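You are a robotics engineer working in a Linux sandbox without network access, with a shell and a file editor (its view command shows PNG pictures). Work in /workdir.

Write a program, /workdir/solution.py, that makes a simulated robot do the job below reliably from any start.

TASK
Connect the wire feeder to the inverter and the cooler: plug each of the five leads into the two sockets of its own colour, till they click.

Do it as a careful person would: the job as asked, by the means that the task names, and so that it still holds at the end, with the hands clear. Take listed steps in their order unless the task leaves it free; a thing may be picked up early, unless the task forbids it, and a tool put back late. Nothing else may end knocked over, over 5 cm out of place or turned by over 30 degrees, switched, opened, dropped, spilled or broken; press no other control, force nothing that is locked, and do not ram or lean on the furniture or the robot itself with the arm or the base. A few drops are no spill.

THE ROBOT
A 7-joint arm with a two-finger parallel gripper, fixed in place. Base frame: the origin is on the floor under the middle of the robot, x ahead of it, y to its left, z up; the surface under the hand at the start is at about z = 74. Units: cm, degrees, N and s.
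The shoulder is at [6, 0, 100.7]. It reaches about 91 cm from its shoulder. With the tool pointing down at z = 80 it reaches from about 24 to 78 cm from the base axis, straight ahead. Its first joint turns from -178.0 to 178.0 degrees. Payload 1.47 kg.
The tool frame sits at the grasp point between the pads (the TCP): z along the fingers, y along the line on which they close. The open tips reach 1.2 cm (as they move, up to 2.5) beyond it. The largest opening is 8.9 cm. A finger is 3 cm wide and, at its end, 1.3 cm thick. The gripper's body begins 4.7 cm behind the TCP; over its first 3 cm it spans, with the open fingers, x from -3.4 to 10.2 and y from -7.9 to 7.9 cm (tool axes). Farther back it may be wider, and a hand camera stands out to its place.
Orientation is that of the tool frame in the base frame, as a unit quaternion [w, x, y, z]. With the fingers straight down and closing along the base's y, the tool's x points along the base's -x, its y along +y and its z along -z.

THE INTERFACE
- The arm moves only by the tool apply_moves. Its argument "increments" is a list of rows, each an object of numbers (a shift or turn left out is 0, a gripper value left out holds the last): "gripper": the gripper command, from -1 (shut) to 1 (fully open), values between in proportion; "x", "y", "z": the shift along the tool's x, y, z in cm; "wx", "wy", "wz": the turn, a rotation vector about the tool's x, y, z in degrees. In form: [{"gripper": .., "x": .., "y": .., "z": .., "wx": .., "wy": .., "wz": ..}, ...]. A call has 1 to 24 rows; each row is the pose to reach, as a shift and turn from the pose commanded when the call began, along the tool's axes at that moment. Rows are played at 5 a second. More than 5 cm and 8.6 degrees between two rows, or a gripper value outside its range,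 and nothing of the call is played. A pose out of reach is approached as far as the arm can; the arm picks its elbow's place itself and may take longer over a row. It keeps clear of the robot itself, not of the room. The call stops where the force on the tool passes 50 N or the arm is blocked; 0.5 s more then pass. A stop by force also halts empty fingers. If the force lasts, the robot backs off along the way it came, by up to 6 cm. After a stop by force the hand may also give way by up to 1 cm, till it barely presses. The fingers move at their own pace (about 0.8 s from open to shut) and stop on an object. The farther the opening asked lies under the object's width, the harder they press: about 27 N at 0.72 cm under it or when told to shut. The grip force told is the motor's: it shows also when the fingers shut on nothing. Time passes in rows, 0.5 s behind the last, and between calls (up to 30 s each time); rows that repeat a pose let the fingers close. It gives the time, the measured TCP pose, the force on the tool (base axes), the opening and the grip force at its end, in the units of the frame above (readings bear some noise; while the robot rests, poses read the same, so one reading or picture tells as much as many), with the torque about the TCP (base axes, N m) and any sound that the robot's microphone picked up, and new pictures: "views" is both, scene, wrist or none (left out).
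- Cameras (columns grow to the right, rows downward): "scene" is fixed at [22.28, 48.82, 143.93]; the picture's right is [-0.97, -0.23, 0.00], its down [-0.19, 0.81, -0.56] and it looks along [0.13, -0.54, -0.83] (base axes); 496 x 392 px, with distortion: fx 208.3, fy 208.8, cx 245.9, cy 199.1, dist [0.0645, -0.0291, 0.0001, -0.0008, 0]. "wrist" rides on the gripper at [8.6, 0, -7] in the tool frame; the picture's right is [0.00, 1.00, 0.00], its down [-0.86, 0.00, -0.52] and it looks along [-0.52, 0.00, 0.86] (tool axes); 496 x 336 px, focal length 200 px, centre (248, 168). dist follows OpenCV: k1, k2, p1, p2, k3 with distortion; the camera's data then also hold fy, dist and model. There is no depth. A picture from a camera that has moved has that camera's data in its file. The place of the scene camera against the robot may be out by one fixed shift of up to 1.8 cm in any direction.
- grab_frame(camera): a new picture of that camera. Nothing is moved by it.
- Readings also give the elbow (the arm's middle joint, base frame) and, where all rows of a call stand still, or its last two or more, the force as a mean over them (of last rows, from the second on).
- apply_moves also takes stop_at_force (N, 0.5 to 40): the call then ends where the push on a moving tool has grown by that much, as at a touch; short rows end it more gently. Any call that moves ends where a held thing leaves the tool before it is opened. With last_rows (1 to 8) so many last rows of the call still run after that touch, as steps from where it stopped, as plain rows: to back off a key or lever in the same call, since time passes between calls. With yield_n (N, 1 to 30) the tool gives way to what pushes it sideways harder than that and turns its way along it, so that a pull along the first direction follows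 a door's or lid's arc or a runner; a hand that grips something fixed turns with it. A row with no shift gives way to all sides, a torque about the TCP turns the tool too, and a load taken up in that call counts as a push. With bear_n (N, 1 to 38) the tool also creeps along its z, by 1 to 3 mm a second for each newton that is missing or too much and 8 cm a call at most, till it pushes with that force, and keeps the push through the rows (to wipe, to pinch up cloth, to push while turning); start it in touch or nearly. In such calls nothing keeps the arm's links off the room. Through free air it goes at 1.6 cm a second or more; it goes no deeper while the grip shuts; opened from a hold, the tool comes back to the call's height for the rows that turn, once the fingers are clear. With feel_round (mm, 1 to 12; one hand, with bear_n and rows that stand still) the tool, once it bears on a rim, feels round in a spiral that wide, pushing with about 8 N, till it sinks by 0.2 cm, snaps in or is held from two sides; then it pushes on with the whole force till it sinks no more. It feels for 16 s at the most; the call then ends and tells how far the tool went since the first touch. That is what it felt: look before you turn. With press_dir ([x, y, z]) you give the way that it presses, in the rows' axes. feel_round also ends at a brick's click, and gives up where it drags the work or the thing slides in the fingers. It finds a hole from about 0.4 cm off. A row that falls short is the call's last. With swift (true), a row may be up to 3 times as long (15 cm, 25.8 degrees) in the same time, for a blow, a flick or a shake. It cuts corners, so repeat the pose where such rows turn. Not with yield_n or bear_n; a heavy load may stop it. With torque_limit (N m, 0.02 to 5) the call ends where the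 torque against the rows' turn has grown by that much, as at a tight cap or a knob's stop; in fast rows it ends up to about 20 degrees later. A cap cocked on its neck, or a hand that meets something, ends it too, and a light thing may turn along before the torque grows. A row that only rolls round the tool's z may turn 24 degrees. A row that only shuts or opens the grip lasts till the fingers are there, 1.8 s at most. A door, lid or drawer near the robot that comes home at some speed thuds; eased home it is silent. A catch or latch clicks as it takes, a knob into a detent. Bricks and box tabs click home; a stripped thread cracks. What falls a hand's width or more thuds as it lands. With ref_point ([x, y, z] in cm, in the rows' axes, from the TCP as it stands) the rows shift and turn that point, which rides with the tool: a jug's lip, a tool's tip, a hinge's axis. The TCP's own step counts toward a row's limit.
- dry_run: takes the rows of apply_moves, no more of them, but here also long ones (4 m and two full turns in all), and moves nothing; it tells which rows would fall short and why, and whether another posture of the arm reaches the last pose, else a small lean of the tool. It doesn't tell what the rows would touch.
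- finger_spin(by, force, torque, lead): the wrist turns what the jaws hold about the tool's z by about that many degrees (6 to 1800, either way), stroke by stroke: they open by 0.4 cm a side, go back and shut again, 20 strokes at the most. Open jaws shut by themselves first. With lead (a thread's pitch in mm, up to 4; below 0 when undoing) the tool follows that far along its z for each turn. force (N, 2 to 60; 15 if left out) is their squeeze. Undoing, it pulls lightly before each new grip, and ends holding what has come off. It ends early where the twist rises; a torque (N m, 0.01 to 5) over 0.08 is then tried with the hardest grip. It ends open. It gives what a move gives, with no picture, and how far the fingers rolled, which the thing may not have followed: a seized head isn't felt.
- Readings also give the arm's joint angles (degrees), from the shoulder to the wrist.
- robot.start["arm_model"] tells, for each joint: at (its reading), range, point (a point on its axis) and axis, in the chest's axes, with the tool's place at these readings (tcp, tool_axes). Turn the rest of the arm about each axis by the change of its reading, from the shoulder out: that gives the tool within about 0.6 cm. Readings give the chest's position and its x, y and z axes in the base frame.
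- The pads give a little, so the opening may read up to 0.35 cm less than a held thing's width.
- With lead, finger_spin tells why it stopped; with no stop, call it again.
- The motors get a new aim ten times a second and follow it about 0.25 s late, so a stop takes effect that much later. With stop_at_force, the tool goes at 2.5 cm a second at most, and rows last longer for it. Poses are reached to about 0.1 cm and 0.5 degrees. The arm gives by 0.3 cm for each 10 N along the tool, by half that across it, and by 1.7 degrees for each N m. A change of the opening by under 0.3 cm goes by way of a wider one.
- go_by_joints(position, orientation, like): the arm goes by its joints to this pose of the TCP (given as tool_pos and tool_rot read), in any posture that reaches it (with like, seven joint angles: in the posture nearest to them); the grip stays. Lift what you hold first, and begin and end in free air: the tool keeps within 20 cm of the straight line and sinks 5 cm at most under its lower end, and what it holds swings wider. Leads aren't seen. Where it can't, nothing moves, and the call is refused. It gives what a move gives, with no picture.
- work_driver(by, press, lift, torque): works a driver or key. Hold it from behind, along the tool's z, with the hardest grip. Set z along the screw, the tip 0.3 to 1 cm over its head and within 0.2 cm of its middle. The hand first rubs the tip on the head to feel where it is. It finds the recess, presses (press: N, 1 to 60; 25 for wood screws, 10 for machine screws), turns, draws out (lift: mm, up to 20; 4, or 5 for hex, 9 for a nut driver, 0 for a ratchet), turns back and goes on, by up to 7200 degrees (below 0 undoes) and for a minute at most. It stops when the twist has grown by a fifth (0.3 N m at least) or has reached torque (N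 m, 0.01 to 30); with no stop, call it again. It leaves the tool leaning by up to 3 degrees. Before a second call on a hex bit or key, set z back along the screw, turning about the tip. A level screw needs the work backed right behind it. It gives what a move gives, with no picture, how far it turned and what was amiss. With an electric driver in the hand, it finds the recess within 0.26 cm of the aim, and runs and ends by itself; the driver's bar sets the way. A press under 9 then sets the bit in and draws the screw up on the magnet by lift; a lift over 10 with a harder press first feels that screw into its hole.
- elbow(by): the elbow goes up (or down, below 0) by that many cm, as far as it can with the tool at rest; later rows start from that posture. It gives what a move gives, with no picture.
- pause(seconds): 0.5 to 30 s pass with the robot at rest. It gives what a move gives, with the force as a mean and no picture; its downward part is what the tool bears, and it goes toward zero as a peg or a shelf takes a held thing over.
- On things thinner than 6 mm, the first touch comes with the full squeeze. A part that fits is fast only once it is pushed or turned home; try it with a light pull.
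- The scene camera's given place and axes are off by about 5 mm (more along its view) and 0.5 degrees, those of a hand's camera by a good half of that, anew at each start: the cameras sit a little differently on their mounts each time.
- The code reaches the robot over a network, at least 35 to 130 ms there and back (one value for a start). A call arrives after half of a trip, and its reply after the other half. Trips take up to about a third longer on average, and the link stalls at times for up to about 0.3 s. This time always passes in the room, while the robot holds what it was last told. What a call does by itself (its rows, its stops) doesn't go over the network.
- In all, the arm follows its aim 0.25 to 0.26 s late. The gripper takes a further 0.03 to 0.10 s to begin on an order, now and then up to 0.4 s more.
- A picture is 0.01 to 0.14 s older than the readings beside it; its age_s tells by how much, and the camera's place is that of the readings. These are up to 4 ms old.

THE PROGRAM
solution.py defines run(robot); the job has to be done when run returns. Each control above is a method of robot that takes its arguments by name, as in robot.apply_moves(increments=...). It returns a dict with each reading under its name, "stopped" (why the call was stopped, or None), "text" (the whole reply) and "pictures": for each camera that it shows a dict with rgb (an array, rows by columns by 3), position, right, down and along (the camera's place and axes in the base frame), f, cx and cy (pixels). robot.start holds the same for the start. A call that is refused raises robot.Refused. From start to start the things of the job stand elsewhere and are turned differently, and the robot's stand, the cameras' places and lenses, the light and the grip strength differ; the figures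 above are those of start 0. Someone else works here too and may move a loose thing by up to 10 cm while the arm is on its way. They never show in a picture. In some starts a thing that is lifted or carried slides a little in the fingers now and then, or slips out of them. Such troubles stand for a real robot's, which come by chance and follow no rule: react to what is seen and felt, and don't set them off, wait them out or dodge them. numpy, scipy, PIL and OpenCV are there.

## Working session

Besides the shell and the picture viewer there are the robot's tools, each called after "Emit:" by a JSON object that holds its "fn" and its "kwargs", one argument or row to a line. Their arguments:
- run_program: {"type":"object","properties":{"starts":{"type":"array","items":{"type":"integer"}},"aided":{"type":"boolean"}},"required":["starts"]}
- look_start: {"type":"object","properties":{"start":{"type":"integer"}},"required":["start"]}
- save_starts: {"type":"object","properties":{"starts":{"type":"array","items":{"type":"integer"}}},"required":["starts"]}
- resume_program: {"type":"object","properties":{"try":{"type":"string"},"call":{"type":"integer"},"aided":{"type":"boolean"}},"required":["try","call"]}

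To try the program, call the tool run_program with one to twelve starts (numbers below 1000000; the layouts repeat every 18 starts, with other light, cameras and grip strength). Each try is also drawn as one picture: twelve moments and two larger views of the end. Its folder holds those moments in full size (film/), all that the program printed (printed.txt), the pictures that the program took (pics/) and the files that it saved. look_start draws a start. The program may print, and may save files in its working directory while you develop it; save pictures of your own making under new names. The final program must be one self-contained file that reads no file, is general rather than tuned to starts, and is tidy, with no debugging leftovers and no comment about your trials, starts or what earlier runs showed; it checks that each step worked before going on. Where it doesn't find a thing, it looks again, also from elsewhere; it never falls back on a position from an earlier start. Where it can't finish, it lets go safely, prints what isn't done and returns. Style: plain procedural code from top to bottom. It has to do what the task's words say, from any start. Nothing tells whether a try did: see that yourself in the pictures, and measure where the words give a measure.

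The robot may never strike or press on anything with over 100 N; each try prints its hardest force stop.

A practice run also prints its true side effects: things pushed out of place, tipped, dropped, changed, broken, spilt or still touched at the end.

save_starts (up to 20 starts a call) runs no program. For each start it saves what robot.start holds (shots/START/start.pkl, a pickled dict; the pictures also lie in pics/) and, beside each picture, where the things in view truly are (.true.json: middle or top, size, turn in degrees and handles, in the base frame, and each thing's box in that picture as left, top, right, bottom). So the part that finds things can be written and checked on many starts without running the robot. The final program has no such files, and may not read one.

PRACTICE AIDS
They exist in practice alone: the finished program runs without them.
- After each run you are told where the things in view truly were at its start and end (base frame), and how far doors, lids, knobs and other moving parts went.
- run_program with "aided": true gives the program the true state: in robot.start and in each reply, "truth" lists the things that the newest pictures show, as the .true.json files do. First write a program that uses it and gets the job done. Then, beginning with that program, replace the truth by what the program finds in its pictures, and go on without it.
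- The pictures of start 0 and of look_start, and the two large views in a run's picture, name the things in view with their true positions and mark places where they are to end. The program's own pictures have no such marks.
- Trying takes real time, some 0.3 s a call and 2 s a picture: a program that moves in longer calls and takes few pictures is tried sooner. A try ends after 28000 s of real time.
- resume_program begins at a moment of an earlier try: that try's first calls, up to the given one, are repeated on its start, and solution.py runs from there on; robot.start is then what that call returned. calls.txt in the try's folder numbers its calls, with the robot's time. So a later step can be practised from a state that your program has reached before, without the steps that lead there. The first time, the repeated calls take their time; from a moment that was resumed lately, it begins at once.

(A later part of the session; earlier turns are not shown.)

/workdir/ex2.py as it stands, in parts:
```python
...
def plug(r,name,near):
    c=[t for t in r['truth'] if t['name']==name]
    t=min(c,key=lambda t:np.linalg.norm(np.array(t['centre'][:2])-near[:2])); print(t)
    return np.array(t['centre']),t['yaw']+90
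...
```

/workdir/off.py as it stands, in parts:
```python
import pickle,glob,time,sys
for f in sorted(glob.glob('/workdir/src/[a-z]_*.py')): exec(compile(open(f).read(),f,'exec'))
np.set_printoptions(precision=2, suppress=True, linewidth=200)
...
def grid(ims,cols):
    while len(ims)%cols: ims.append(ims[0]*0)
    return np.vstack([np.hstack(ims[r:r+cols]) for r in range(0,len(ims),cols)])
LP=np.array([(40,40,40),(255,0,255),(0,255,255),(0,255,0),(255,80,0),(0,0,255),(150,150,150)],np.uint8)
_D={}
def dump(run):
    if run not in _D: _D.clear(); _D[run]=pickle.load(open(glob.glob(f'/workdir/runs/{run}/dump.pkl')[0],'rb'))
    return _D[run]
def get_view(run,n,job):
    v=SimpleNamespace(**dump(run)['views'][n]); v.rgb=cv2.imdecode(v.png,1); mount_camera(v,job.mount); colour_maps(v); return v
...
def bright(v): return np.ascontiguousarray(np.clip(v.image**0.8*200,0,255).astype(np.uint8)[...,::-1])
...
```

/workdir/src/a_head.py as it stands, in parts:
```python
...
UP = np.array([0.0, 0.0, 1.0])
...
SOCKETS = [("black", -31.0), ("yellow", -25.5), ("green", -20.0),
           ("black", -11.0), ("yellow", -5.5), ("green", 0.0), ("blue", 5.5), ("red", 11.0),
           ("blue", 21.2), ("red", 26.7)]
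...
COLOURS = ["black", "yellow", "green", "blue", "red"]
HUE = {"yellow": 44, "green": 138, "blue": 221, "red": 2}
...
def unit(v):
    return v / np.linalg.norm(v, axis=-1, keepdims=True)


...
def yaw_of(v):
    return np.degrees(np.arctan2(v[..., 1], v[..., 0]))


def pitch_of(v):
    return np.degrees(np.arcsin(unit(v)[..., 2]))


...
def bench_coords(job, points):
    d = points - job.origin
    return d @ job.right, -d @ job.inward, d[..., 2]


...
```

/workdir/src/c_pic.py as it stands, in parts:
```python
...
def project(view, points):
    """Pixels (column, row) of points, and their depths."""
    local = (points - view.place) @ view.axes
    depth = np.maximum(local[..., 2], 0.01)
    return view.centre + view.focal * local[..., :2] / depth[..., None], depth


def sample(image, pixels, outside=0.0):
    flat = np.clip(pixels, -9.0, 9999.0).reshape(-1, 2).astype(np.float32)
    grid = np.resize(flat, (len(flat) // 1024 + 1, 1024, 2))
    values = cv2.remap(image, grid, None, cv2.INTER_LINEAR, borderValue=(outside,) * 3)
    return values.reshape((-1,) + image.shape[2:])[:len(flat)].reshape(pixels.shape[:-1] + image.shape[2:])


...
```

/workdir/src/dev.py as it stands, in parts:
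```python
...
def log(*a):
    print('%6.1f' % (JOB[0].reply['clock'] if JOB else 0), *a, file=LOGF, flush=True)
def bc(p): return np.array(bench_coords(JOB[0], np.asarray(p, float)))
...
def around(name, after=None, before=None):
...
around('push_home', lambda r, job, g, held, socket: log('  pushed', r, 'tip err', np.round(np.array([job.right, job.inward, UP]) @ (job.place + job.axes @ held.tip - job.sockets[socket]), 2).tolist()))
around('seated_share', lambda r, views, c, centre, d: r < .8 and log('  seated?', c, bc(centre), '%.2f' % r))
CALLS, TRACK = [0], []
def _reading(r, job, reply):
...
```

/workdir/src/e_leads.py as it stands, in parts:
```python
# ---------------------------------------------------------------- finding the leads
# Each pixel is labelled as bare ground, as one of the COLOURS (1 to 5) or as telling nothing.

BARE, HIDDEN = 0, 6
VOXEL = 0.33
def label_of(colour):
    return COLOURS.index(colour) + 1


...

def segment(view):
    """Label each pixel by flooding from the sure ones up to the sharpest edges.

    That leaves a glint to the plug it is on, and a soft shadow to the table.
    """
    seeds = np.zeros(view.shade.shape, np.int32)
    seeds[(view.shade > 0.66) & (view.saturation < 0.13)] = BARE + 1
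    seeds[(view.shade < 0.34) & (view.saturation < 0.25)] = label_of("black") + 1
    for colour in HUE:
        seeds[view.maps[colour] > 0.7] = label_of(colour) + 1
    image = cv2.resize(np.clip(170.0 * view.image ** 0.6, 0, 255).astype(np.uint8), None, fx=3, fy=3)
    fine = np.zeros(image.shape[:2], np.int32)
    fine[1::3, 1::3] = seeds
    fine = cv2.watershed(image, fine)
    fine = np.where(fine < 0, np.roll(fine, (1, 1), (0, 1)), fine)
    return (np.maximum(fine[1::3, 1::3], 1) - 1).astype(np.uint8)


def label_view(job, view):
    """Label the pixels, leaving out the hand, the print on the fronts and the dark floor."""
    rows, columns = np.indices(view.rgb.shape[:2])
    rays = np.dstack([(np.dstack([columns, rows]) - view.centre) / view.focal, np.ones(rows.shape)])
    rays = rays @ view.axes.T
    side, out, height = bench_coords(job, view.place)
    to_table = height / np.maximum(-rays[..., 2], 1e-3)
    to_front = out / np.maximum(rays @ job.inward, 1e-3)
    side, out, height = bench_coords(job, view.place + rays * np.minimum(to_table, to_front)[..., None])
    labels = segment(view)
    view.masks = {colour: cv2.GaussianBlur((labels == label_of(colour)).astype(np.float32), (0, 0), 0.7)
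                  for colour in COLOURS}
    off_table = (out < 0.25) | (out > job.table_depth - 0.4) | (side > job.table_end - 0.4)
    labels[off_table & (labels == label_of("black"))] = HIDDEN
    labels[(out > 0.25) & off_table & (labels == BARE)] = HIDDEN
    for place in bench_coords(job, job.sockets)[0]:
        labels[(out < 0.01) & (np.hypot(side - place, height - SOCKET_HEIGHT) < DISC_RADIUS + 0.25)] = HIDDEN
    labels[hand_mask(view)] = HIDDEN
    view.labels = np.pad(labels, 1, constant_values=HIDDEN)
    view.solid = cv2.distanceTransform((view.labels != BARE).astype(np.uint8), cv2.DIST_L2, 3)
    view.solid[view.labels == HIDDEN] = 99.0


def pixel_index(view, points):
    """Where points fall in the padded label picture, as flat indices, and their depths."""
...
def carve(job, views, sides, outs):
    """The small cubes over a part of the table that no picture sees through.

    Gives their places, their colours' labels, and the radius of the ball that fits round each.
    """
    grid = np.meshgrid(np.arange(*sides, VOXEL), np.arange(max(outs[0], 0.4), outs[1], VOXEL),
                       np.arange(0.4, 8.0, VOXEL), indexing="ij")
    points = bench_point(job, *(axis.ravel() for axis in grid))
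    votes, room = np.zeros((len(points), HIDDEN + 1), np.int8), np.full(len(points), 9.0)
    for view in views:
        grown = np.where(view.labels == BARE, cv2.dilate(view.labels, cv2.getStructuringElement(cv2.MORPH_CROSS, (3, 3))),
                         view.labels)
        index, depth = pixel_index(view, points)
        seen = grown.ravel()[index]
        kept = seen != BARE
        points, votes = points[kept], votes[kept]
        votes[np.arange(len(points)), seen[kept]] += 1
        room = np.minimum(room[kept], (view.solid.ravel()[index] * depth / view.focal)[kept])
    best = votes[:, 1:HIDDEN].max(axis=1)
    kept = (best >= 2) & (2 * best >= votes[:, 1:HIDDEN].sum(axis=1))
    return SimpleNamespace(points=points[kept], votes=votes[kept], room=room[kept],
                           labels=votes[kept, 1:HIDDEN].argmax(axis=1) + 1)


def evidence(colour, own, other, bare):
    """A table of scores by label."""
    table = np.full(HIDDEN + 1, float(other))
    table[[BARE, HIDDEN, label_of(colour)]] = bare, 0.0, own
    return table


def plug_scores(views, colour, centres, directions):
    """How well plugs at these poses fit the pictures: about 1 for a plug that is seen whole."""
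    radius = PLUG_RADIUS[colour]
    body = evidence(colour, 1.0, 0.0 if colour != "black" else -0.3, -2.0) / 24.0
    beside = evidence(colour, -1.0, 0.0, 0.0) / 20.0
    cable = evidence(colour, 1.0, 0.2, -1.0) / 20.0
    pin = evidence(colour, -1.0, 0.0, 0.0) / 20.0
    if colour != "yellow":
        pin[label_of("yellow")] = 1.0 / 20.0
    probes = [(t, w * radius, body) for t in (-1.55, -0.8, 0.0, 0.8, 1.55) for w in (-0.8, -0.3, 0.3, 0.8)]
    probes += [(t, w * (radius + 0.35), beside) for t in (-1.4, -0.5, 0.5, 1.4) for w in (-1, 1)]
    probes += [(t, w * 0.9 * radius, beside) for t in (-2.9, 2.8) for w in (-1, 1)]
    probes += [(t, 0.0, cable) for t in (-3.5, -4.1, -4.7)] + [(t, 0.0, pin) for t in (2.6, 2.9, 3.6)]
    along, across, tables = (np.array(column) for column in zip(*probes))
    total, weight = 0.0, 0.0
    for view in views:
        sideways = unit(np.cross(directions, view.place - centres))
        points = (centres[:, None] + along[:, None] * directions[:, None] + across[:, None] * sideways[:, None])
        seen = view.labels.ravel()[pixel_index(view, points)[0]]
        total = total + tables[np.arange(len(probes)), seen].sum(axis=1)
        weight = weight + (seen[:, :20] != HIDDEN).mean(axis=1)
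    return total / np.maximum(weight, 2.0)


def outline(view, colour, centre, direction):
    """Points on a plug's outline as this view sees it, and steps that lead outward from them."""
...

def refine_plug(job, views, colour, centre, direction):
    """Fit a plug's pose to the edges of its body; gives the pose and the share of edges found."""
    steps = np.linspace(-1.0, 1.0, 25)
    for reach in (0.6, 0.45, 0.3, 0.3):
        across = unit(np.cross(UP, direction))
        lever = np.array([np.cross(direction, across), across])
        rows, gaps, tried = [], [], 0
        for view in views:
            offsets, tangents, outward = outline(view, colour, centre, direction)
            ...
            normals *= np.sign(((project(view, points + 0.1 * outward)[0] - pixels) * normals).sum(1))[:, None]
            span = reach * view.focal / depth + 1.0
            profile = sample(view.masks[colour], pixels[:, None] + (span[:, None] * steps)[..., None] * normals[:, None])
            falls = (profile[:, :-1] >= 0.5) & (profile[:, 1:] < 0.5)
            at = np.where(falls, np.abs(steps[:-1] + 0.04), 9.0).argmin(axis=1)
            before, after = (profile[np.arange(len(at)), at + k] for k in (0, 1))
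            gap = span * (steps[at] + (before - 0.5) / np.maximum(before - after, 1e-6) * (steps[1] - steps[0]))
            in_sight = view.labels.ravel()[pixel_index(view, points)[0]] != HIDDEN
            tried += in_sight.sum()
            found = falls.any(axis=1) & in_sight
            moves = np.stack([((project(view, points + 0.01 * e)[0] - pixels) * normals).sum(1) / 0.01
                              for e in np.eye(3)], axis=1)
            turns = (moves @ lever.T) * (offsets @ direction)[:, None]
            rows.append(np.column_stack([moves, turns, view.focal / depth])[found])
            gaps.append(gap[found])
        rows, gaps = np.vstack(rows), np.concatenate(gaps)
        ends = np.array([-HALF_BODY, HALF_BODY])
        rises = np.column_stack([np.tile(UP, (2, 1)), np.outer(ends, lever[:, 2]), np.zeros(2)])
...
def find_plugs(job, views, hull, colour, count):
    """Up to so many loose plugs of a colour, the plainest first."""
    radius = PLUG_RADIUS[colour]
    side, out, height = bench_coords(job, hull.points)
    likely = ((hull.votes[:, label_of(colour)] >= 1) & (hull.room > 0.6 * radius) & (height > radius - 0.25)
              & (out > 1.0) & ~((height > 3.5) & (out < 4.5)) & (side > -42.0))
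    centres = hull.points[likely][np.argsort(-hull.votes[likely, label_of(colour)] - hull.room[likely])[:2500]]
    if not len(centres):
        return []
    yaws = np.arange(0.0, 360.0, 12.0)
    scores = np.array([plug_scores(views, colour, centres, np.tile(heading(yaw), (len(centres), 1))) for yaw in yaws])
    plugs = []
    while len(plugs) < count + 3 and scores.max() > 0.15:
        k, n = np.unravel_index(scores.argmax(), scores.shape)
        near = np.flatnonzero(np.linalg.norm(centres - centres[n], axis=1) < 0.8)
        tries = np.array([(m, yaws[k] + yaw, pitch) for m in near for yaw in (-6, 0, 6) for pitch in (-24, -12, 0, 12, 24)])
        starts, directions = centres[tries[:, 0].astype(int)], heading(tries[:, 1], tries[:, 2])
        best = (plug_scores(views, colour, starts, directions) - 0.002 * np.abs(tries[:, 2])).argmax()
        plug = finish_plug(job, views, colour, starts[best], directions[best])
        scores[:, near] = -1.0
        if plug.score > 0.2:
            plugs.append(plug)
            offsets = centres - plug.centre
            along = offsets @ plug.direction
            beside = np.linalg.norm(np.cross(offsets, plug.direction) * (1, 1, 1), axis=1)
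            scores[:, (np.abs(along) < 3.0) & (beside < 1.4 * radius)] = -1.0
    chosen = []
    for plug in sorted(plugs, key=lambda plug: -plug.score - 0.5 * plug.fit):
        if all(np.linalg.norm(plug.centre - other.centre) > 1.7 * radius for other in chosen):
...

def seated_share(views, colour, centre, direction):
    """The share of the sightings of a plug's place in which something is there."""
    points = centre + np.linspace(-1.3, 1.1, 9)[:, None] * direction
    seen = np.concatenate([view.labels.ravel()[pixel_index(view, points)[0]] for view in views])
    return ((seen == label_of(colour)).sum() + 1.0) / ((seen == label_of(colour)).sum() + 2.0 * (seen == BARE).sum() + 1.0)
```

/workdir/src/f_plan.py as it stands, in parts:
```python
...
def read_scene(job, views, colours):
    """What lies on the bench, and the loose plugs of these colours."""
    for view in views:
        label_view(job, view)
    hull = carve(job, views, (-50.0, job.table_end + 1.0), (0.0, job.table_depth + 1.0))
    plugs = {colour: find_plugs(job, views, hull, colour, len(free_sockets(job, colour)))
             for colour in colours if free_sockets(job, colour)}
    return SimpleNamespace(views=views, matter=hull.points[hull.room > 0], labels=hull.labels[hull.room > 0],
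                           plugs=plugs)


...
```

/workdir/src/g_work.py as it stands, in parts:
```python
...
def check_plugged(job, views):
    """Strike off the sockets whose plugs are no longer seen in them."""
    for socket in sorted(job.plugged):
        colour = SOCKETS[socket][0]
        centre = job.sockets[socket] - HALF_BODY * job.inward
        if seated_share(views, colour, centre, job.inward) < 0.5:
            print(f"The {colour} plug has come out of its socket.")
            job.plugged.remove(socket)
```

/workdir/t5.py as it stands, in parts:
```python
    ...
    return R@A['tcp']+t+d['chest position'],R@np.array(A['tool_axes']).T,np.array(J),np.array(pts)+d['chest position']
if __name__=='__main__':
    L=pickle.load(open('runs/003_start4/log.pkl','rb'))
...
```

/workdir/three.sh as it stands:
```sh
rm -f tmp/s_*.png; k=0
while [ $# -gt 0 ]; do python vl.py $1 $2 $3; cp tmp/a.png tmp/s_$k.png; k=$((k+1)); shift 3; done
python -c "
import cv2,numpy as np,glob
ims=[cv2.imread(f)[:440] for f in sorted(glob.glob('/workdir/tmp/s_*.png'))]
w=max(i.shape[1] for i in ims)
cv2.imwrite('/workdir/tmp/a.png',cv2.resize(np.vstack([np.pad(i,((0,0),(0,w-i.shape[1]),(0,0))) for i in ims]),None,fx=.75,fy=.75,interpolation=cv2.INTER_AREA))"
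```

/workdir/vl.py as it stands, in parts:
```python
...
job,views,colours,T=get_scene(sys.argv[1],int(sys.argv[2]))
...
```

View /workdir/tmp/a.png

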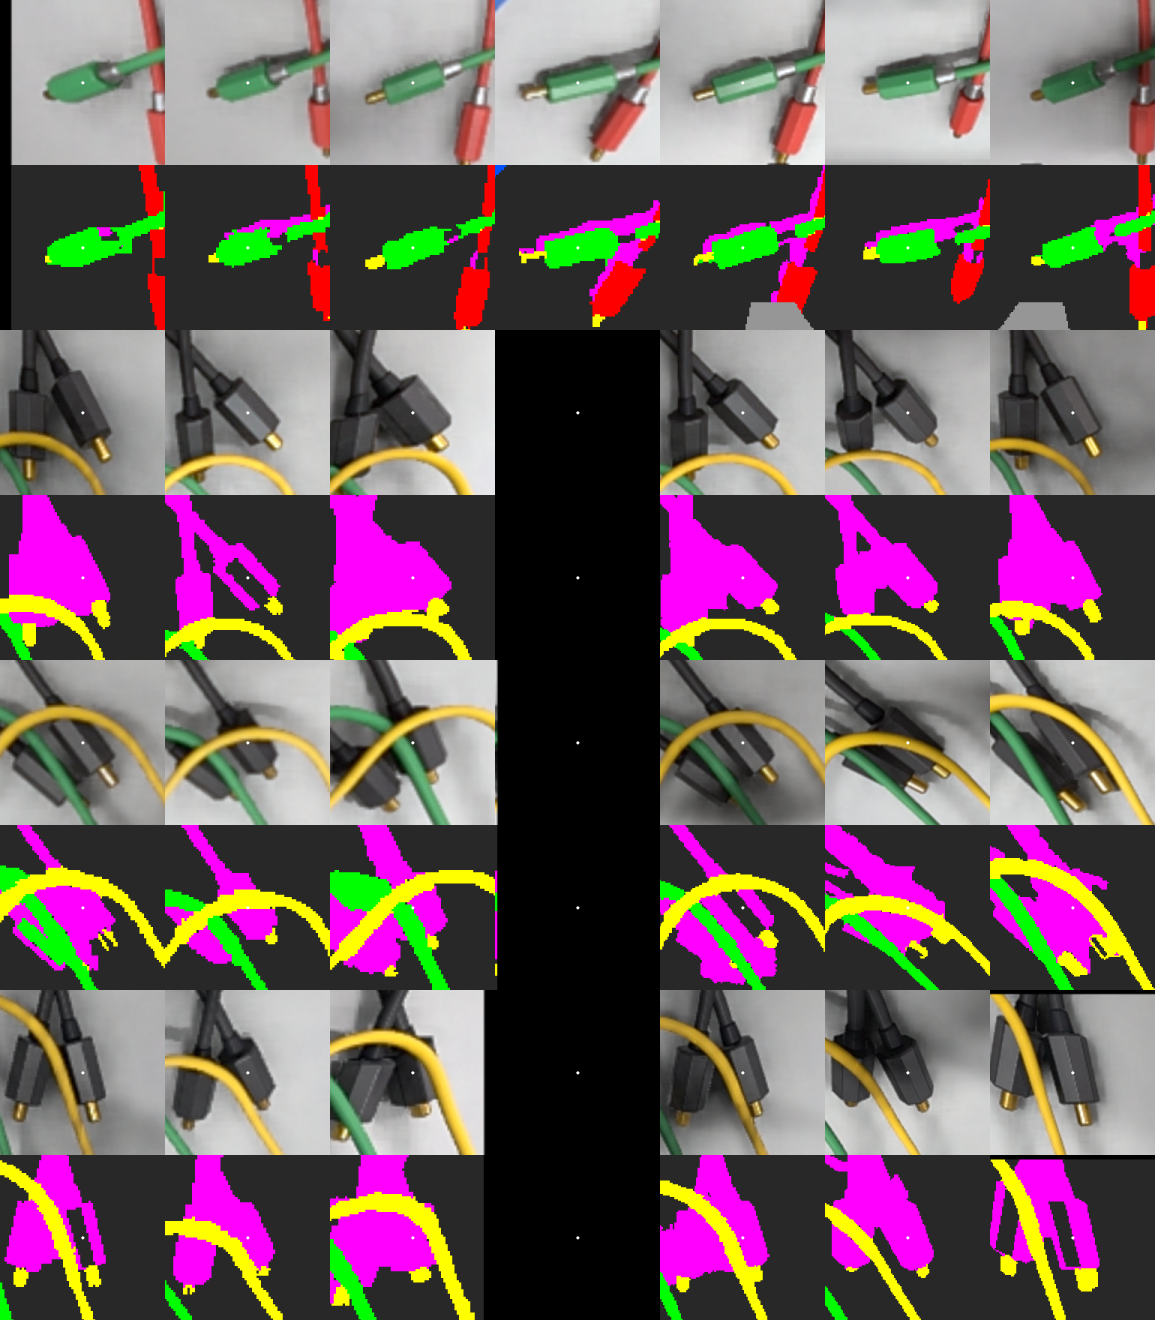

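```bash
cd /workdir && python - <<'EOF'
def sub(f,a,b):
    s=open('/workdir/src/'+f).read(); assert a in s,(f,a); open('/workdir/src/'+f,'w').write(s.replace(a,b))
def cut(f,a,b,new):
    s=open('/workdir/src/'+f).read(); i=s.index(a); j=s.index(b,i); open('/workdir/src/'+f,'w').write(s[:i]+new+s[j:])
cut('e_leads.py','def segment','def label_view','''def segment(view):
    """Label each pixel by its colour. Near a lead, what may be a glint or a shadow is left open."""
    maps = np.array([view.maps[colour] for colour in HUE])
    labels = np.where(view.shade < 0.42, label_of("black"), BARE).astype(np.uint8)
    coloured = maps.sum(axis=0) > 0.5
    labels[coloured] = np.array([label_of(colour) for colour in HUE])[maps.argmax(axis=0)[coloured]]
    disc = cv2.getStructuringElement(cv2.MORPH_ELLIPSE, (19, 19))
    near_black = cv2.dilate((labels == label_of("black")).astype(np.uint8), disc) > 0
    enclosed = cv2.morphologyEx((labels != BARE).astype(np.uint8), cv2.MORPH_CLOSE, disc) > 0
    dim = (view.shade < 0.6) | (enclosed & (view.image.max(axis=2) < 0.6))
    labels[(labels == BARE) & ((near_black & dim) | (enclosed & (view.saturation > 0.14)))] = UNSURE
    return labels


''')
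cut('e_leads.py','    view.masks =','    off_table','')
sub('e_leads.py','''as one of the COLOURS (1 to 5) or as telling nothing.

BARE, HIDDEN = 0, 6''','''as one of the COLOURS (1 to 5), as unsure or as hidden.

BARE, UNSURE, HIDDEN = 0, 6, 7''')
sub('e_leads.py','''    labels[off_table & (labels == label_of("black"))] = HIDDEN
''','''    labels[off_table & np.isin(labels, (label_of("black"), UNSURE))] = HIDDEN
''')
cut('e_leads.py','    best = votes[:, 1:HIDDEN]','def evidence','''    colours = votes[:, 1:UNSURE]
    kept = (colours.max(axis=1) >= 2) & (3 * colours.max(axis=1) >= votes[:, 1:HIDDEN].sum(axis=1))
    sure = (room > 0) & (colours.sum(axis=1) >= 3 * votes[:, UNSURE])
    return SimpleNamespace(points=points[kept], votes=votes[kept], room=room[kept], sure=sure[kept],
                           labels=colours[kept].argmax(axis=1) + 1)


''')
sub('f_plan.py','hull.points[hull.room > 0], labels=hull.labels[hull.room > 0],\n                           plugs','hull.points[hull.sure], labels=hull.labels[hull.sure], plugs')
cut('e_leads.py','def evidence','def plug_scores','''def evidence(colour, own, other, bare, unsure=0.0):
    """A table of scores by label."""
    table = np.full(HIDDEN + 1, float(other))
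    table[[BARE, UNSURE, HIDDEN, label_of(colour)]] = bare, unsure, 0.0, own
    return table


''')
cut('e_leads.py','    body = evidence','    along, across','''    body = evidence(colour, 1.0, 0.15, -2.0, 0.3 if colour == "black" else -0.3) / 24.0
    beside = evidence(colour, -1.0, 0.0, 0.0) / 24.0
    cable = evidence(colour, 1.0, 0.2, -1.0) / 20.0
    pin = evidence(colour, -1.0, 0.0, 0.0) / 20.0
    if colour != "yellow":
        pin[label_of("yellow")] = (2.0 if colour == "black" else 1.0) / 20.0
    probes = [(t, w * radius, body) for t in (-1.55, -0.8, 0.0, 0.8, 1.55) for w in (-0.8, -0.3, 0.3, 0.8)]
    probes += [(t, w * (radius + 0.35), beside) for t in (-1.4, -0.5, 0.5, 1.4) for w in (-1, 1)]
    probes += [(t, w * 0.9 * radius, beside) for t in (-2.9, 2.8) for w in (-1, 1)] + [(3.7, 0.0, beside)]
    probes += [(t, 0.0, cable) for t in (-3.5, -4.1, -4.7)] + [(t, 0.0, pin) for t in (2.3, 2.6, 2.9)]
''')
cut('e_leads.py','def refine_plug','            tried +=','''def find_edges(view, colour, pixels, normals, span):
    """How far along each normal the plug's colour ends most sharply, and whether it does."""
    inside = view.image.max(axis=2) if colour == "black" else 1.3 - view.maps[colour]
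    steps = span[:, None] * np.linspace(-1.0, 1.0, 31)
    before, after = (sample(inside, pixels[:, None] + (steps + k)[..., None] * normals[:, None]) for k in (-0.8, 0.8))
    rise = (after - before) / np.sqrt(after + 0.05)
    at = np.arange(len(pixels)), (rise * np.exp(-0.7 * (steps / span[:, None]) ** 2)).argmax(axis=1)
    return steps[at], (rise[at] > 0.1) & (np.abs(steps[at]) < 0.95 * span)


def refine_plug(job, views, colour, centre, direction):
    """Fit a plug's pose to the edges of its body; gives the pose and the share of edges found."""
    for reach in (0.6, 0.45, 0.3, 0.25):
        across = unit(np.cross(UP, direction))
        lever = np.array([np.cross(direction, across), across])
        rows, gaps, tried = [], [], 0
        for view in views:
            offsets, tangents, outward = outline(view, colour, centre, direction)
            points = centre + offsets
            pixels, depth = project(view, points)
            along = project(view, points + 0.1 * tangents)[0] - pixels
            normals = unit(along[:, ::-1] * (1, -1))
            normals *= np.sign(((project(view, points + 0.1 * outward)[0] - pixels) * normals).sum(1))[:, None]
            gap, found = find_edges(view, colour, pixels, normals, reach * view.focal / depth + 1.0)
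            just_inside = view.labels.ravel()[pixel_index(view, points - 0.2 * outward)[0]]
            in_sight = np.isin(just_inside, (BARE, UNSURE, label_of(colour)))
''')
sub('e_leads.py','found = falls.any(axis=1) & in_sight','found &= in_sight')
sub('e_leads.py','& (side > -42.0))','& (side > -40.0) & (side < job.table_end))')
s=open('/workdir/src/e_leads.py').read()
i=s.index('def seated_share')
s=s[:i]+'''def is_seated(job, views, socket):
    """Whether a plug still stands out from a socket: no two pictures may see through it."""
    points = job.sockets[socket] - np.linspace(1.6, 3.4, 7)[:, None] * job.inward
    bare = [(view.labels.ravel()[pixel_index(view, points)[0]] == BARE).mean() for view in views]
    return np.clip(2.0 * np.array(bare) - 0.8, 0.0, None).sum() < 1.1


'''
open('/workdir/src/e_leads.py','w').write(s)
cut('g_work.py','        colour = SOCKETS[socket][0]','            job.plugged.remove','''        if not is_seated(job, views, socket):
            print(f"The {SOCKETS[socket][0]} plug has come out of its socket.")
''')
sub('dev.py',"around('seated_share', lambda r, views, c, centre, d: r < .8 and log('  seated?', c, bc(centre), '%.2f' % r))\n","_print = print\ndef print(*a, **k): _print(*a, **k) if 'file' in k else log('PRINT', *a)\n")
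s=open('/workdir/off.py').read().replace("(0,0,255),(150,150,150)],np.uint8)\n_D","(0,0,255),(110,60,110),(150,150,150)],np.uint8)\n_D")
open('/workdir/off.py','w').write(s)
EOF
cat > ev.py <<'EOF'
# ev.py pattern [colour] [nviews] : plug finder and seated check against the truth
from off import *
import os
from multiprocessing import Pool
only=sys.argv[2].split(',') if len(sys.argv)>2 and sys.argv[2]!='all' else COLOURS
NV=int(sys.argv[3]) if len(sys.argv)>3 else 7
def one(run):
    D=dump(run); out=[]; E=[]; seen=set()
    for k,e in enumerate(D['scenes']):
        if len(e['views'])!=NV or not set(e['colours'])&set(only): continue
        job=SimpleNamespace(**e['job']); T=[t for t in {(t['name'],tuple(np.round(np.array(t['centre'])/2))):t for n in e['views'] for t in D['views'][n]['truth'] if 'plug' in t['name']}.values()]
        def seated(t): return np.linalg.norm(job.sockets-1.9*job.inward-t['centre'],axis=1).min()<.5
        cols=[c for c in e['colours'] if c in only]
        key=lambda c:(c,len([t for t in T if seated(t)])//3,tuple(sorted(tuple(np.round(t['centre'])) for t in T if t['name']==c+' plug')))
        cols=[c for c in cols if key(c) not in seen and sum(seated(t) for t in T if t['name']==c+' plug')<2]
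        if not cols: continue
        seen|={key(c) for c in cols}
        views=[get_view(run,n,job) for n in e['views']]
        job.plugged={int(np.linalg.norm(job.sockets-t['centre'],axis=1).argmin()) for t in T if seated(t)}
        sc=read_scene(job,views,cols)
        for s in range(10):
            if is_seated(job,views[:4],s)!=(s in job.plugged) and (s in job.plugged or s not in e['job']['plugged']): out.append(f'{run} {k} SEAT {s} truly {s in job.plugged}')
        for c in cols:
            ts=[t for t in T if t['name']==c+' plug' and not seated(t)]; used=set()
            for p in sc.plugs.get(c,[]):
                if not ts: continue
                i=min(range(len(ts)),key=lambda i:np.linalg.norm(ts[i]['centre']-p.centre)); t=ts[i]; d=p.centre-t['centre']
                err=np.r_[d@p.direction,d@np.cross(UP,p.direction),d[2],(yaw_of(p.direction)-t['yaw'])%180-90,abs(pitch_of(p.direction))-abs(t['tilt']-90)]
                bad=np.abs(err[:3]).max()>.45 or np.abs(err[3:]).max()>6
                if np.linalg.norm(d)<1.2: used.add(i)
                E.append((COLOURS.index(c),bad,p.score,p.fit,*err))
                if bad: out.append(f"{run} {k} {c} {np.round(bench_coords(job,p.centre),1)} err {np.round(err,1)} s{p.score:.2f} f{p.fit:.2f}")
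            out+=[f"{run} {k} {c} MISSED {np.round(bench_coords(job,np.array(t['centre'])),1)}" for i,t in enumerate(ts) if i not in used]
    return out,E
if __name__=='__main__':
    R=Pool(2).map(one,[os.path.basename(p) for p in sorted(glob.glob('runs/'+sys.argv[1]))],1)
    L=[l for o,_ in R for l in o]; print('\n'.join(L[:45])); E=np.array([e for _,x in R for e in x])
    print(len(L),'lines; missed',sum('MISSED' in l for l in L),'seat',sum('SEAT' in l for l in L))
    for i,c in enumerate(COLOURS):
        g=E[(E[:,0]==i)&(E[:,1]==0)]
        if len(g): print(c,'good',len(g),'bad',int(E[E[:,0]==i,1].sum()),'score',np.percentile(g[:,2],[0,10,50]),'fit',np.percentile(g[:,3],[0,10,50]),'bias',np.median(g[:,4:],0),'sd',g[:,4:].std(0))
EOF
sh three.sh 011_start5 3 green 011_start16 33 black 011_start14 27 black 011_start17 27 black; export OMP_NUM_THREADS=1; time python ev.py '011_*'
```

```text
011_start0 3 SEAT 8 truly False
011_start1 3 SEAT 8 truly False
011_start1 9 black [-12.7  18.5   1.3] err [-0.2  0.   0.2  1.   6. ] s0.96 f0.77
011_start11 3 SEAT 8 truly False
011_start11 5 SEAT 0 truly False
011_start11 5 SEAT 8 truly False
011_start11 7 SEAT 8 truly False
011_start11 15 SEAT 0 truly False
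011_start14 1 SEAT 3 truly False
011_start14 1 SEAT 8 truly False
011_start14 3 SEAT 8 truly False
011_start14 7 SEAT 3 truly False
011_start14 9 SEAT 8 truly False
011_start14 11 SEAT 3 truly False
011_start16 1 SEAT 8 truly False
011_start16 3 SEAT 8 truly False
011_start16 7 SEAT 8 truly False
011_start16 9 SEAT 8 truly False
011_start16 11 SEAT 6 truly False
011_start16 11 SEAT 7 truly False
011_start16 11 SEAT 8 truly False
011_start16 13 SEAT 8 truly False
011_start16 15 SEAT 8 truly False
011_start16 33 black [35.3 15.4  4.7] err [ 16.4 -43.9   3.5 -30.   12.9] s0.50 f0.33
011_start16 33 black MISSED [-16.6  20.5   1.4]
011_start17 1 SEAT 8 truly False
011_start17 3 SEAT 8 truly False
011_start17 7 SEAT 7 truly False
011_start17 7 SEAT 8 truly False
011_start17 11 SEAT 8 truly False
011_start17 13 SEAT 8 truly False
011_start17 15 SEAT 7 truly False
011_start2 1 SEAT 8 truly False
011_start2 3 SEAT 8 truly False
011_start2 7 SEAT 8 truly False
011_start2 9 SEAT 8 truly False
011_start2 11 SEAT 8 truly False
011_start2 13 SEAT 8 truly False
011_start2 15 SEAT 8 truly False
011_start2 17 SEAT 8 truly False
011_start2 21 SEAT 3 truly False
011_start2 23 SEAT 3 truly False
011_start2 25 SEAT 3 truly False
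011_start2 27 SEAT 3 truly False
011_start3 1 SEAT 7 truly False
143 lines; missed 2 seat 138
black good 42 bad 3 score [0.6  0.73 0.96] fit [0.72 0.8  0.88] bias [-0.18 -0.01 -0.01 -0.11  0.14] sd [0.12 0.06 0.04 0.6  0.87]
yellow good 53 bad 0 score [0.77 0.84 0.9 ] fit [0.73 0.84 0.9 ] bias [-0.09 -0.    0.    0.1   0.41] sd [0.07 0.05 0.05 0.58 0.5 ]
green good 63 bad 0 score [0.54 0.7  0.88] fit [0.7  0.85 0.91] bias [-0.21  0.   -0.02  0.13  0.01] sd [0.11 0.05 0.06 0.96 1.15]
blue good 42 bad 0 score [0.63 0.76 0.89] fit [0.86 0.89 0.91] bias [-0.18  0.01 -0.01  0.05  0.01] sd [0.14 0.06 0.04 0.46 0.74]
red good 56 bad 0 score [0.72 0.8  0.93] fit [0.55 0.81 0.91] bias [-0.12 -0.01 -0.03  0.07  0.01] sd [0.06 0.05 0.05 1.08 1.09]
real	4m8.299s
user	6m59.866s
sys	0m11.664s
```

View /workdir/tmp/a.png

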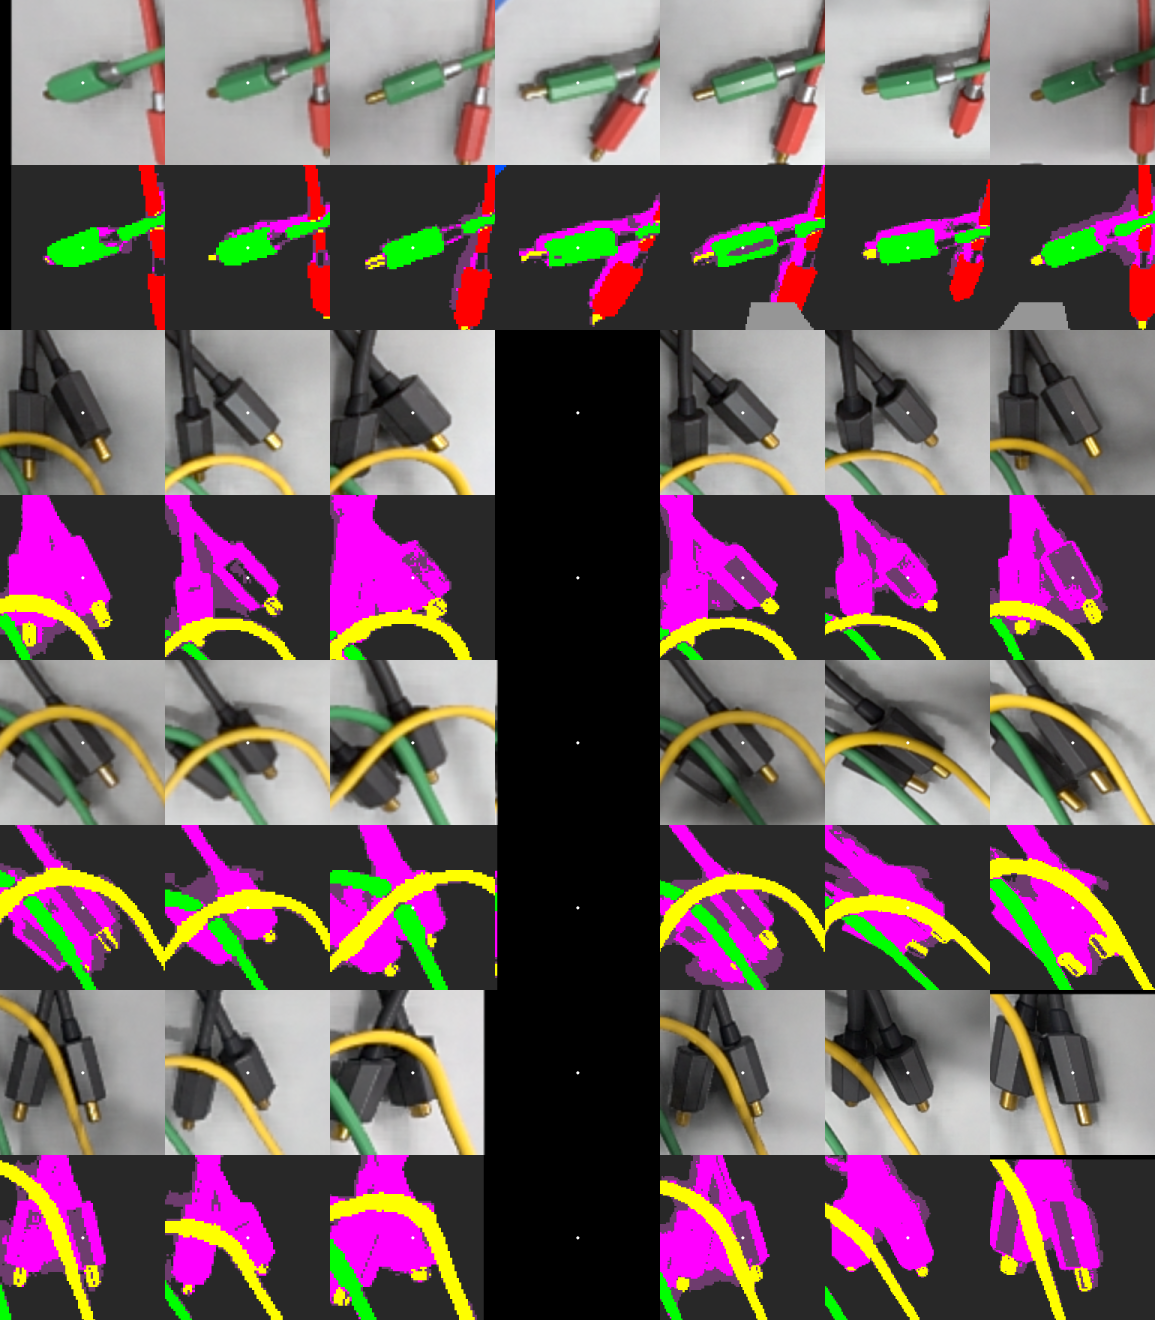

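```bash
cd /workdir && python - <<'EOF'
def sub(f,a,b):
    s=open('/workdir/src/'+f).read(); assert a in s,(f,a); open('/workdir/src/'+f,'w').write(s.replace(a,b))
sub('e_leads.py',"(enclosed & (view.image.max(axis=2) < 0.6))","(enclosed & (view.image.max(axis=2) < 0.75))")
sub('e_leads.py',"        if plug.score > 0.2:","        if plug.score > 0.35 and plug.fit > 0.45:")
EOF
cat > lg.sh <<'EOF'
# lg.sh run from to
awk -v a=$2 -v b=$3 '$1+0>=a && $1+0<=b' runs/$1/log.txt | grep -v "BAD\|seated?\|MISSING\|PRINT" | sed 's/stopped in row [0-9]*: //; s/the force on the tool changed by as much as was aske/FORCE/; s/ pics \[[0-9, ]*\]//; s/ call [0-9]*//; s/  */ /g' | cut -c1-150
EOF
sh lg.sh 011_start3 0 520; echo; sh lg.sh 011_start7 1000 1140
```

```text
 39.2 scene 0 plugged []
 39.2 == work red [ 4.1 14.6 0.8] y-7 p0 s1.00 f0.88 n14 -> socket 9
 51.5 scene 1 plugged []
 51.5 red [ 4.1 14.6 0.8] y-7 p0 s0.98 f0.87 n14 err [-0.2 -0. -0. 0. 0. ]
 51.5 red [-1.8 13.9 0.8] y-7 p0 s0.98 f0.86 n14 err [-0.2 -0.1 -0. -0.1 0. ]
 51.5 plug_in cost 0.2 wind 1 open 2.8 body 1 roll 0.0 at [ 4. 15.9 3. ]
 64.2 took 1.69 firm True lean 21 short -0.06
 80.7 . None REACH [26.7 5.2 7.2] F [-0.5, 0.8, -0.6] w 1.69 [-175, -86, 90, 78, 106, 84, 106]
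 94.0 . None REACH [26.5 4.9 7.2] F [-0.5, 0.0, 0.8] w 1.66 [-175, -86, 90, 78, 106, 84, 106]
 97.0 . None REACH [26.7 6.1 7.3] F [-0.5, -0.4, 0.3] w 1.66 [-175, -86, 90, 79, 104, 86, 106]
 97.8 . None REACH [26.6 5.9 7.4] F [0.5, -0.4, -0.5] w 1.66 [-175, -86, 90, 78, 103, 86, 106]
 98.7 . None REACH [26.6 5.9 7.4] F [1.0, -0.3, -0.7] w 1.66 [-175, -87, 89, 78, 104, 87, 106]
 99.5 . None REACH [26.6 5.9 7.4] F [-0.5, 0.2, -0.1] w 1.66 [-175, -87, 89, 78, 104, 87, 106]
 113.0 . None REACH [26.5 5.7 7.4] F [-0.2, 0.6, -0.5] w 1.66 [-175, -86, 89, 78, 104, 87, 106]
 125.9 . None REACH [26.7 3.7 6.7] F [-9.5, 1.6, 0.8] w 1.67 [-176, -87, 92, 79, 112, 83, 105]
 129.8 pushed False tip err [-0.24, -0.91, -0.07]
 129.8 spot [ 4.1 15.2 3. ]
 146.5 . FORCE [ 4.1 15. 4.6] F [-0.5, 0.3, 1.2] w 1.61
 150.7 !! TROUBLE it doesn't click
 160.6 scene 2 plugged []
 160.6 == work yellow [-22.5 14.8 0.9] y3 p-0 s0.98 f0.87 n14 -> socket 4
 171.4 scene 3 plugged []
 171.4 yellow [-28.5 15.2 0.9] y3 p-0 s0.96 f0.90 n14 err [-0.2 -0. -0.1 0.3 0.2]
 171.4 yellow [-22.5 14.8 0.9] y3 p-0 s0.97 f0.86 n14 err [-0.2 -0. -0.1 0.3 0. ]
 171.4 plug_in cost 0.8 wind 1 open 2.9 body 1 roll 0.0 at [-22.5 16.1 3. ]
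 184.1 took 1.84 firm True lean 21 short -0.01
 202.3 pushed True tip err [-0.04, 1.17, -0.11]
 216.2 scene 4 plugged [4]
 216.2 == work yellow [-25.4 14. 1.1] y63 p-7 s0.97 f0.84 n14 -> socket 1
 229.7 scene 5 plugged [4]
 229.7 yellow [-25.4 14.1 1.1] y63 p-6 s0.97 f0.87 n14 err [-0.2 0.1 -0.1 -0.6 0.7]
 229.7 plug_in cost 6.6 wind 1 open 2.9 body 1 roll 13.072042910224855 at [-23.2 15.1 2.9]
 242.5 took 1.87 firm True lean 21 short 0.05
 256.4 pushed True tip err [-0.11, 1.23, -0.31]
 269.9 scene 6 plugged [1, 4]
 269.9 == work black [-15.9 11.8 1.1] y-14 p0 s0.90 f0.66 n14 -> socket 0
 279.4 scene 7 plugged [1, 4]
 279.4 black [-15.9 11.8 1.1] y-14 p0 s0.91 f0.69 n14 err [-0.3 -0.1 -0.1 0.6 0. ]
 279.4 black [-10.2 13.4 1.1] y-16 p0 s0.59 f0.45 n14 err [-0.3 -0.1 -0.1 -0.8 0. ]
 279.4 plug_in cost 1.2 wind -1 open 3.3 body 1 roll -0.0 at [-16.4 13.5 3. ]
 279.4 rewind -1
 298.0 . FORCE [-16.3 13.3 2.9] F [0.3, 0.3, 0.9] w 3.28
 300.1 took 2.25 firm True lean 22 short -0.10
 310.4 . FORCE [-30. 8.4 9.8] F [0.6, -3.5, -1.8] w 2.23
 310.4 spot [-24.9 16.9 3. ]
 314.7 . FORCE [-28.4 10.3 10. ] F [2.7, -3.3, -2.2] w 2.23
 317.3 . FORCE [-28.4 10.3 6. ] F [0.0, -1.6, 0.6] w 2.23
 321.2 !! TROUBLE the lead is held back on the way
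 321.2 rewind 1
 343.9 scene 8 plugged [1, 4]
 343.9 == work green [11.6 20.6 0.9] y38 p0 s0.93 f0.83 n11 -> socket 2
 352.8 scene 9 plugged [1, 4]
 352.8 green [11.7 20.7 0.8] y38 p-0 s0.88 f0.83 n12 err [-0.2 -0. -0. -0.1 0. ]
 352.8 green [15.7 17.8 0.9] y40 p-2 s0.86 f0.84 n14 err [-0.2 0. -0.1 0.5 -0. ]
 352.8 plug_in cost 2.0 wind 1 open 2.8 body 1 roll 9.130137856090505 at [12.8 22.1 3. ]
 366.0 took 1.67 firm True lean 21 short 0.06
 391.1 pushed True tip err [-0.07, 1.17, -0.24]
 395.9 rewind 1
 418.7 scene 10 plugged [1, 2, 4]
 418.7 == work blue [11.9 15.2 1.1] y-82 p-8 s0.96 f0.86 n14 -> socket 6
 427.1 scene 11 plugged [1, 2, 4]
 427.1 blue [13.4 19.9 0.8] y-78 p0 s1.00 f0.86 n14 err [-0.2 -0.1 -0. -0.3 0. ]
 427.1 blue [11.9 15.2 1.1] y-83 p-8 s0.99 f0.86 n14 err [-0.1 -0.1 -0.1 1.1 -1.3]
 427.1 plug_in cost 4.7 wind -1 open 2.8 body 1 roll -18.70486120742089 at [10.6 15.4 2.9]
 427.1 rewind -1
 448.8 took 1.72 firm True lean 21 short 0.01
 472.2 pushed True tip err [0.1, 1.33, -0.21]
 476.4 rewind 1
 496.9 scene 12 plugged [1, 2, 4, 6]
 496.9 == work blue [18.1 19.2 0.9] y-84 p-1 s0.94 f0.87 n14 -> socket 8
 507.0 scene 13 plugged [1, 2, 4, 6]
 507.0 blue [18.1 19.2 0.8] y-84 p-0 s1.00 f0.87 n14 err [-0.1 -0. -0. -0.2 0. ]
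 507.0 shifting cost 0.9 wind -1 open 2.8 body 1 roll None at [16.3 19.4 3. ]
 507.0 rewind -1

1000.9 scene 35 plugged [1, 4, 6, 7, 8, 9]
1000.9 green [14.3 4.5 1. ] y11 p5 s0.64 f0.72 n14 err [-0.4 0. 0.1 0.1 2.2]
1000.9 green [10.4 6.8 1. ] y54 p-4 s0.54 f0.62 n14 err [-0.4 -0. 0.1 0.1 0.6]
1000.9 shifting cost 11.1 wind 1 open 1.8 body 0 roll None at [15.7 11.4 2.6]
1012.9 . FORCE [15.8 11.4 3.6] F [-0.2, 0.2, 3.0] w 1.78
1015.1 took 0.38 firm False lean -5 short 1.02
1015.1 spot [ 2.4 15. 2.6]
1026.2 . the held thing left the tool; the commanded pose is [ 2.6 14.8 10.7] F [0.4, 0.4, -0.4] w 0.0
1030.3 !! TROUBLE it slipped out of the fingers
1045.2 scene 36 plugged [1, 4, 6, 7, 8, 9]
1045.2 == work green [13.6 3.3 1.1] y-7 p-5 s0.62 f0.69 n14 -> socket 2
1054.8 scene 37 plugged [1, 4, 6, 7, 8, 9]
1054.8 green [3.4 9.1 4.7] y62 p7 s0.81 f0.81 n14 err [-0.2 -0. -0. -0.8 -0.5]
1054.8 green [13.6 3.3 1.1] y-7 p-4 s0.53 f0.70 n14 err [-0.3 0. 0. 1.7 -3.2]
1054.8 shifting cost 5.4 wind 1 open 1.8 body 0 roll None at [12.5 16.2 3.7]
1066.7 took 0.6 firm False lean 4 short 0.09
1066.7 spot [ 5.2 26.9 3.7]
1073.2 . FORCE [11.4 17.2 10.6] F [3.1, 2.5, -1.7] w 0.6
1081.8 . the force on the tool passed its limit at 56 N (the [14.6 16.4 15.6] F [0.5, -4.1, 1.7] w 5.47
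1092.9 scene 38 plugged [1, 4, 6, 7, 8, 9]
1092.9 == work green [12.9 4.4 1.1] y-1 p-5 s0.61 f0.61 n14 -> socket 2
1103.1 scene 39 plugged [1, 4, 6, 7, 8, 9]
1103.1 green [12.8 4.4 1.1] y-0 p-4 s0.53 f0.59 n14 err [-0.3 -0. 0.1 1.7 -0.1]
1103.1 green [14.8 3.9 1. ] y10 p4 s0.45 f0.55 n14 err [-0.3 0.1 0. -0.6 2.2]
1103.1 shifting cost 4.4 wind 1 open 1.8 body 0 roll None at [12.7 16.4 3.6]
1116.1 took 0.59 firm False lean 4 short 0.03
1116.1 spot [ 2.1 19.8 3.6]
1123.6 . FORCE [10.5 17. 10.5] F [4.6, 0.6, -1.5] w 0.59
1131.0 END plugged [1, 4, 6, 7, 8, 9]
```

```bash
cd /workdir && ls runs/011_start7/film | tr '\n' ' '; python - <<'EOF'
from off import *
D=dump('011_start3'); job=SimpleNamespace(**D['job'])
for c,p,j,F,w in D['track']:
    if c<81: print(c,np.round(bench_coords(job,np.array(p))).astype(int),np.round(j).astype(int),end=' | ')
D=dump('011_start7'); job=SimpleNamespace(**D['job']); print()
for c,p,j,F,w in D['track']:
    if 1060<c<1086 or c>1114: print(c,np.round(bench_coords(job,np.array(p)),1),F,w,end=' | ')
e=D['scenes'][39]; vs=[get_view('011_start7',n,job) for n in e['views'][4:6]]
fs=sorted(glob.glob('runs/011_start7/film/*'))
ims=[cv2.resize(cv2.imread(f),(496,336)) for f in fs[-2:]]
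cv2.imwrite('tmp/a.png',cv2.resize(grid([bright(v) for v in vs]+ims,2),None,fx=1.3,fy=1.3))
EOF
```

```text
00_0s.png 01_39s.png 02_80s.png 03_122s.png 04_171s.png 05_238s.png 06_397s.png 07_558s.png 08_731s.png 09_856s.png 10_999s.png 11_1131s.png 0.0 [14 39 44] [-28 -18 -16  99  -5  98 136] | 4.1 [17 19 21] [-22   2 -18 124  28  38 120] | 4.9 [17 19 21] [-22   2 -18 124  28  38 120] | 6.4 [-1 19 21] [-15 -15  -4 144  18  28 143] | 7.2 [-1 19 21] [-15 -15  -4 144  18  28 142] | 8.7 [-17  19  21] [ -6 -19   8 147  21  29 146] | 9.5 [-17  19  21] [ -5 -19   7 147  21  29 146] | 11.6 [-23  10  12] [ -2   9  12 135  12  12 158] | 12.3 [-23  10  12] [ -2   9  12 135  12  12 158] | 14.1 [-10  11  13] [-16  11   9 122  10  42 116] | 14.8 [-10  11  13] [-16  11   9 122  10  42 116] | 17.1 [ 2  9 12] [ 12  19 -25 117 -16  35 175] | 17.9 [ 2  9 12] [ 12  20 -25 117 -17  35 176] | 20.4 [12 11 14] [-38  23   0 106  44  55  70] | 21.1 [12 11 14] [-38  23   0 106  44  55  70] | 23.2 [22 10 12] [-35  35  -9  91  42  56 111] | 24.0 [22 10 12] [-35  35  -9  91  42  56 111] | 25.8 [14 11 13] [ -4  20 -26 114  18  33 164] | 26.6 [14 11 13] [ -4  20 -26 114  18  33 164] | 29.2 [25 20 21] [-20  21 -27  97  14  62 128] | 30.0 [25 20 21] [-20  21 -27  97  14  62 128] | 31.7 [ 9 11 22] [ -5  27 -24  84   7  79 152] | 32.5 [ 9 11 22] [ -5  27 -23  84   7  79 151] | 34.2 [-9 21 21] [  9 -15 -15 137  -4  50 176] | 35.0 [-9 21 21] [  9 -15 -15 137  -4  50 176] | 38.4 [-24  12  21] [-108  -56   88   96   53   93  145] | 39.2 [-24  12  21] [-108  -56   88   96   53   93  145] | 46.2 [-4 16 14] [-121  -58   90  114   57   80  129] | 47.0 [-4 16 14] [-121  -58   90  114   57   80  129] | 48.5 [ 4 21 12] [-116  -52   84  138   81   60  100] | 49.3 [ 4 21 12] [-116  -52   84  138   81   60  100] | 50.8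 [12 15 14] [-149  -58   97  100   55   80  117] | 51.5 [12 15 14] [-149  -58   97  100   56   80  117] | 54.9 [ 4 19 13] [-114  -52   84  138   81   57  109] | 55.7 [ 4 19 11] [-116  -52   88  138   84   56  108] | 56.5 [ 4 19 11] [-116  -52   88  138   84   56  108] | 58.0 [ 4 19 11] [-116  -52   88  138   83   56  108] | 62.1 [ 4 16  3] [-129  -58  105  131   96   52  103] | 63.2 [ 4 16  3] [-129  -58  106  131   97   52  103] | 64.2 [ 4 16  3] [-129  -58  106  131   97   52  103] | 67.7 [ 4 16 10] [-122  -53   94  132   85   55  109] | 77.8 [27  8 10] [-176  -67  107   84   85   72  101] | 79.8 [27  6  7] [-175  -78  100   80   97   77  103] | 80.7 [27  5  7] [-175  -86   90   78  106   84  106] | 
1061.1 [12.5 16.2 11. ] [0.8, -0.6, 1.1] 1.84 | 1064.5 [12.5 16.1  3.9] [-0.4, -1.1, 1.0] 1.84 | 1065.7 [12.5 16.1  3.8] [0.2, -0.1, -0.2] 0.6 | 1066.7 [12.6 16.1  3.8] [0.3, -0.6, -0.4] 0.6 | 1071.6 [12.4 16.2 10.6] [-0.7, 0.1, -0.8] 0.6 | 1073.2 [11.4 17.2 10.6] [3.1, 2.5, -1.7] 0.6 | 1076.6 [11.7 17.3  3.8] [1.9, 2.0, 1.9] 0.6 | 1077.5 [11.7 17.3  3.8] [2.6, 1.3, 1.6] 0.6 | 1078.5 [11.6 17.3  3.7] [2.5, 1.7, 0.8] 1.75 | 1079.9 [11.7 17.1 11. ] [7.4, 5.1, -4.2] 1.79 | 1080.7 [11.5 16.5 13.7] [14.7, 11.8, -11.5] 1.84 | 1081.8 [14.6 16.4 15.6] [0.5, -4.1, 1.7] 5.47 | 1082.6 [14.6 16.3 15.6] [-0.2, 0.0, 0.6] 4.14 | 1084.8 [ 9.  10.9 22.2] [0.0, 0.4, 0.2] 8.89 | 1115.2 [12.6 16.3  3.7] [-0.1, -0.3, 0.3] 0.59 | 1116.1 [12.6 16.3  3.7] [0.2, 0.1, -0.6] 0.59 | 1121.6 [12.7 16.4 10.6] [0.7, -0.5, -0.6] 0.59 | 1123.6 [10.5 17.  10.5] [4.6, 0.6, -1.5] 0.59 | 1126.9 [10.3 17.1  3.7] [1.2, -0.1, -0.3] 0.59 | 1127.9 [10.3 17.1  3.7] [0.6, 0.2, 0.4] 0.59 | 1128.9 [10.4 17.1  3.7] [0.9, -1.0, -0.1] 1.77 | 1130.3 [10.2 16.7 10.8] [8.4, 6.0, -4.1] 1.77 | 1131.0 [10.1 16.  13.7] [21.7, 14.2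, -16.7] 1.85 | 
```

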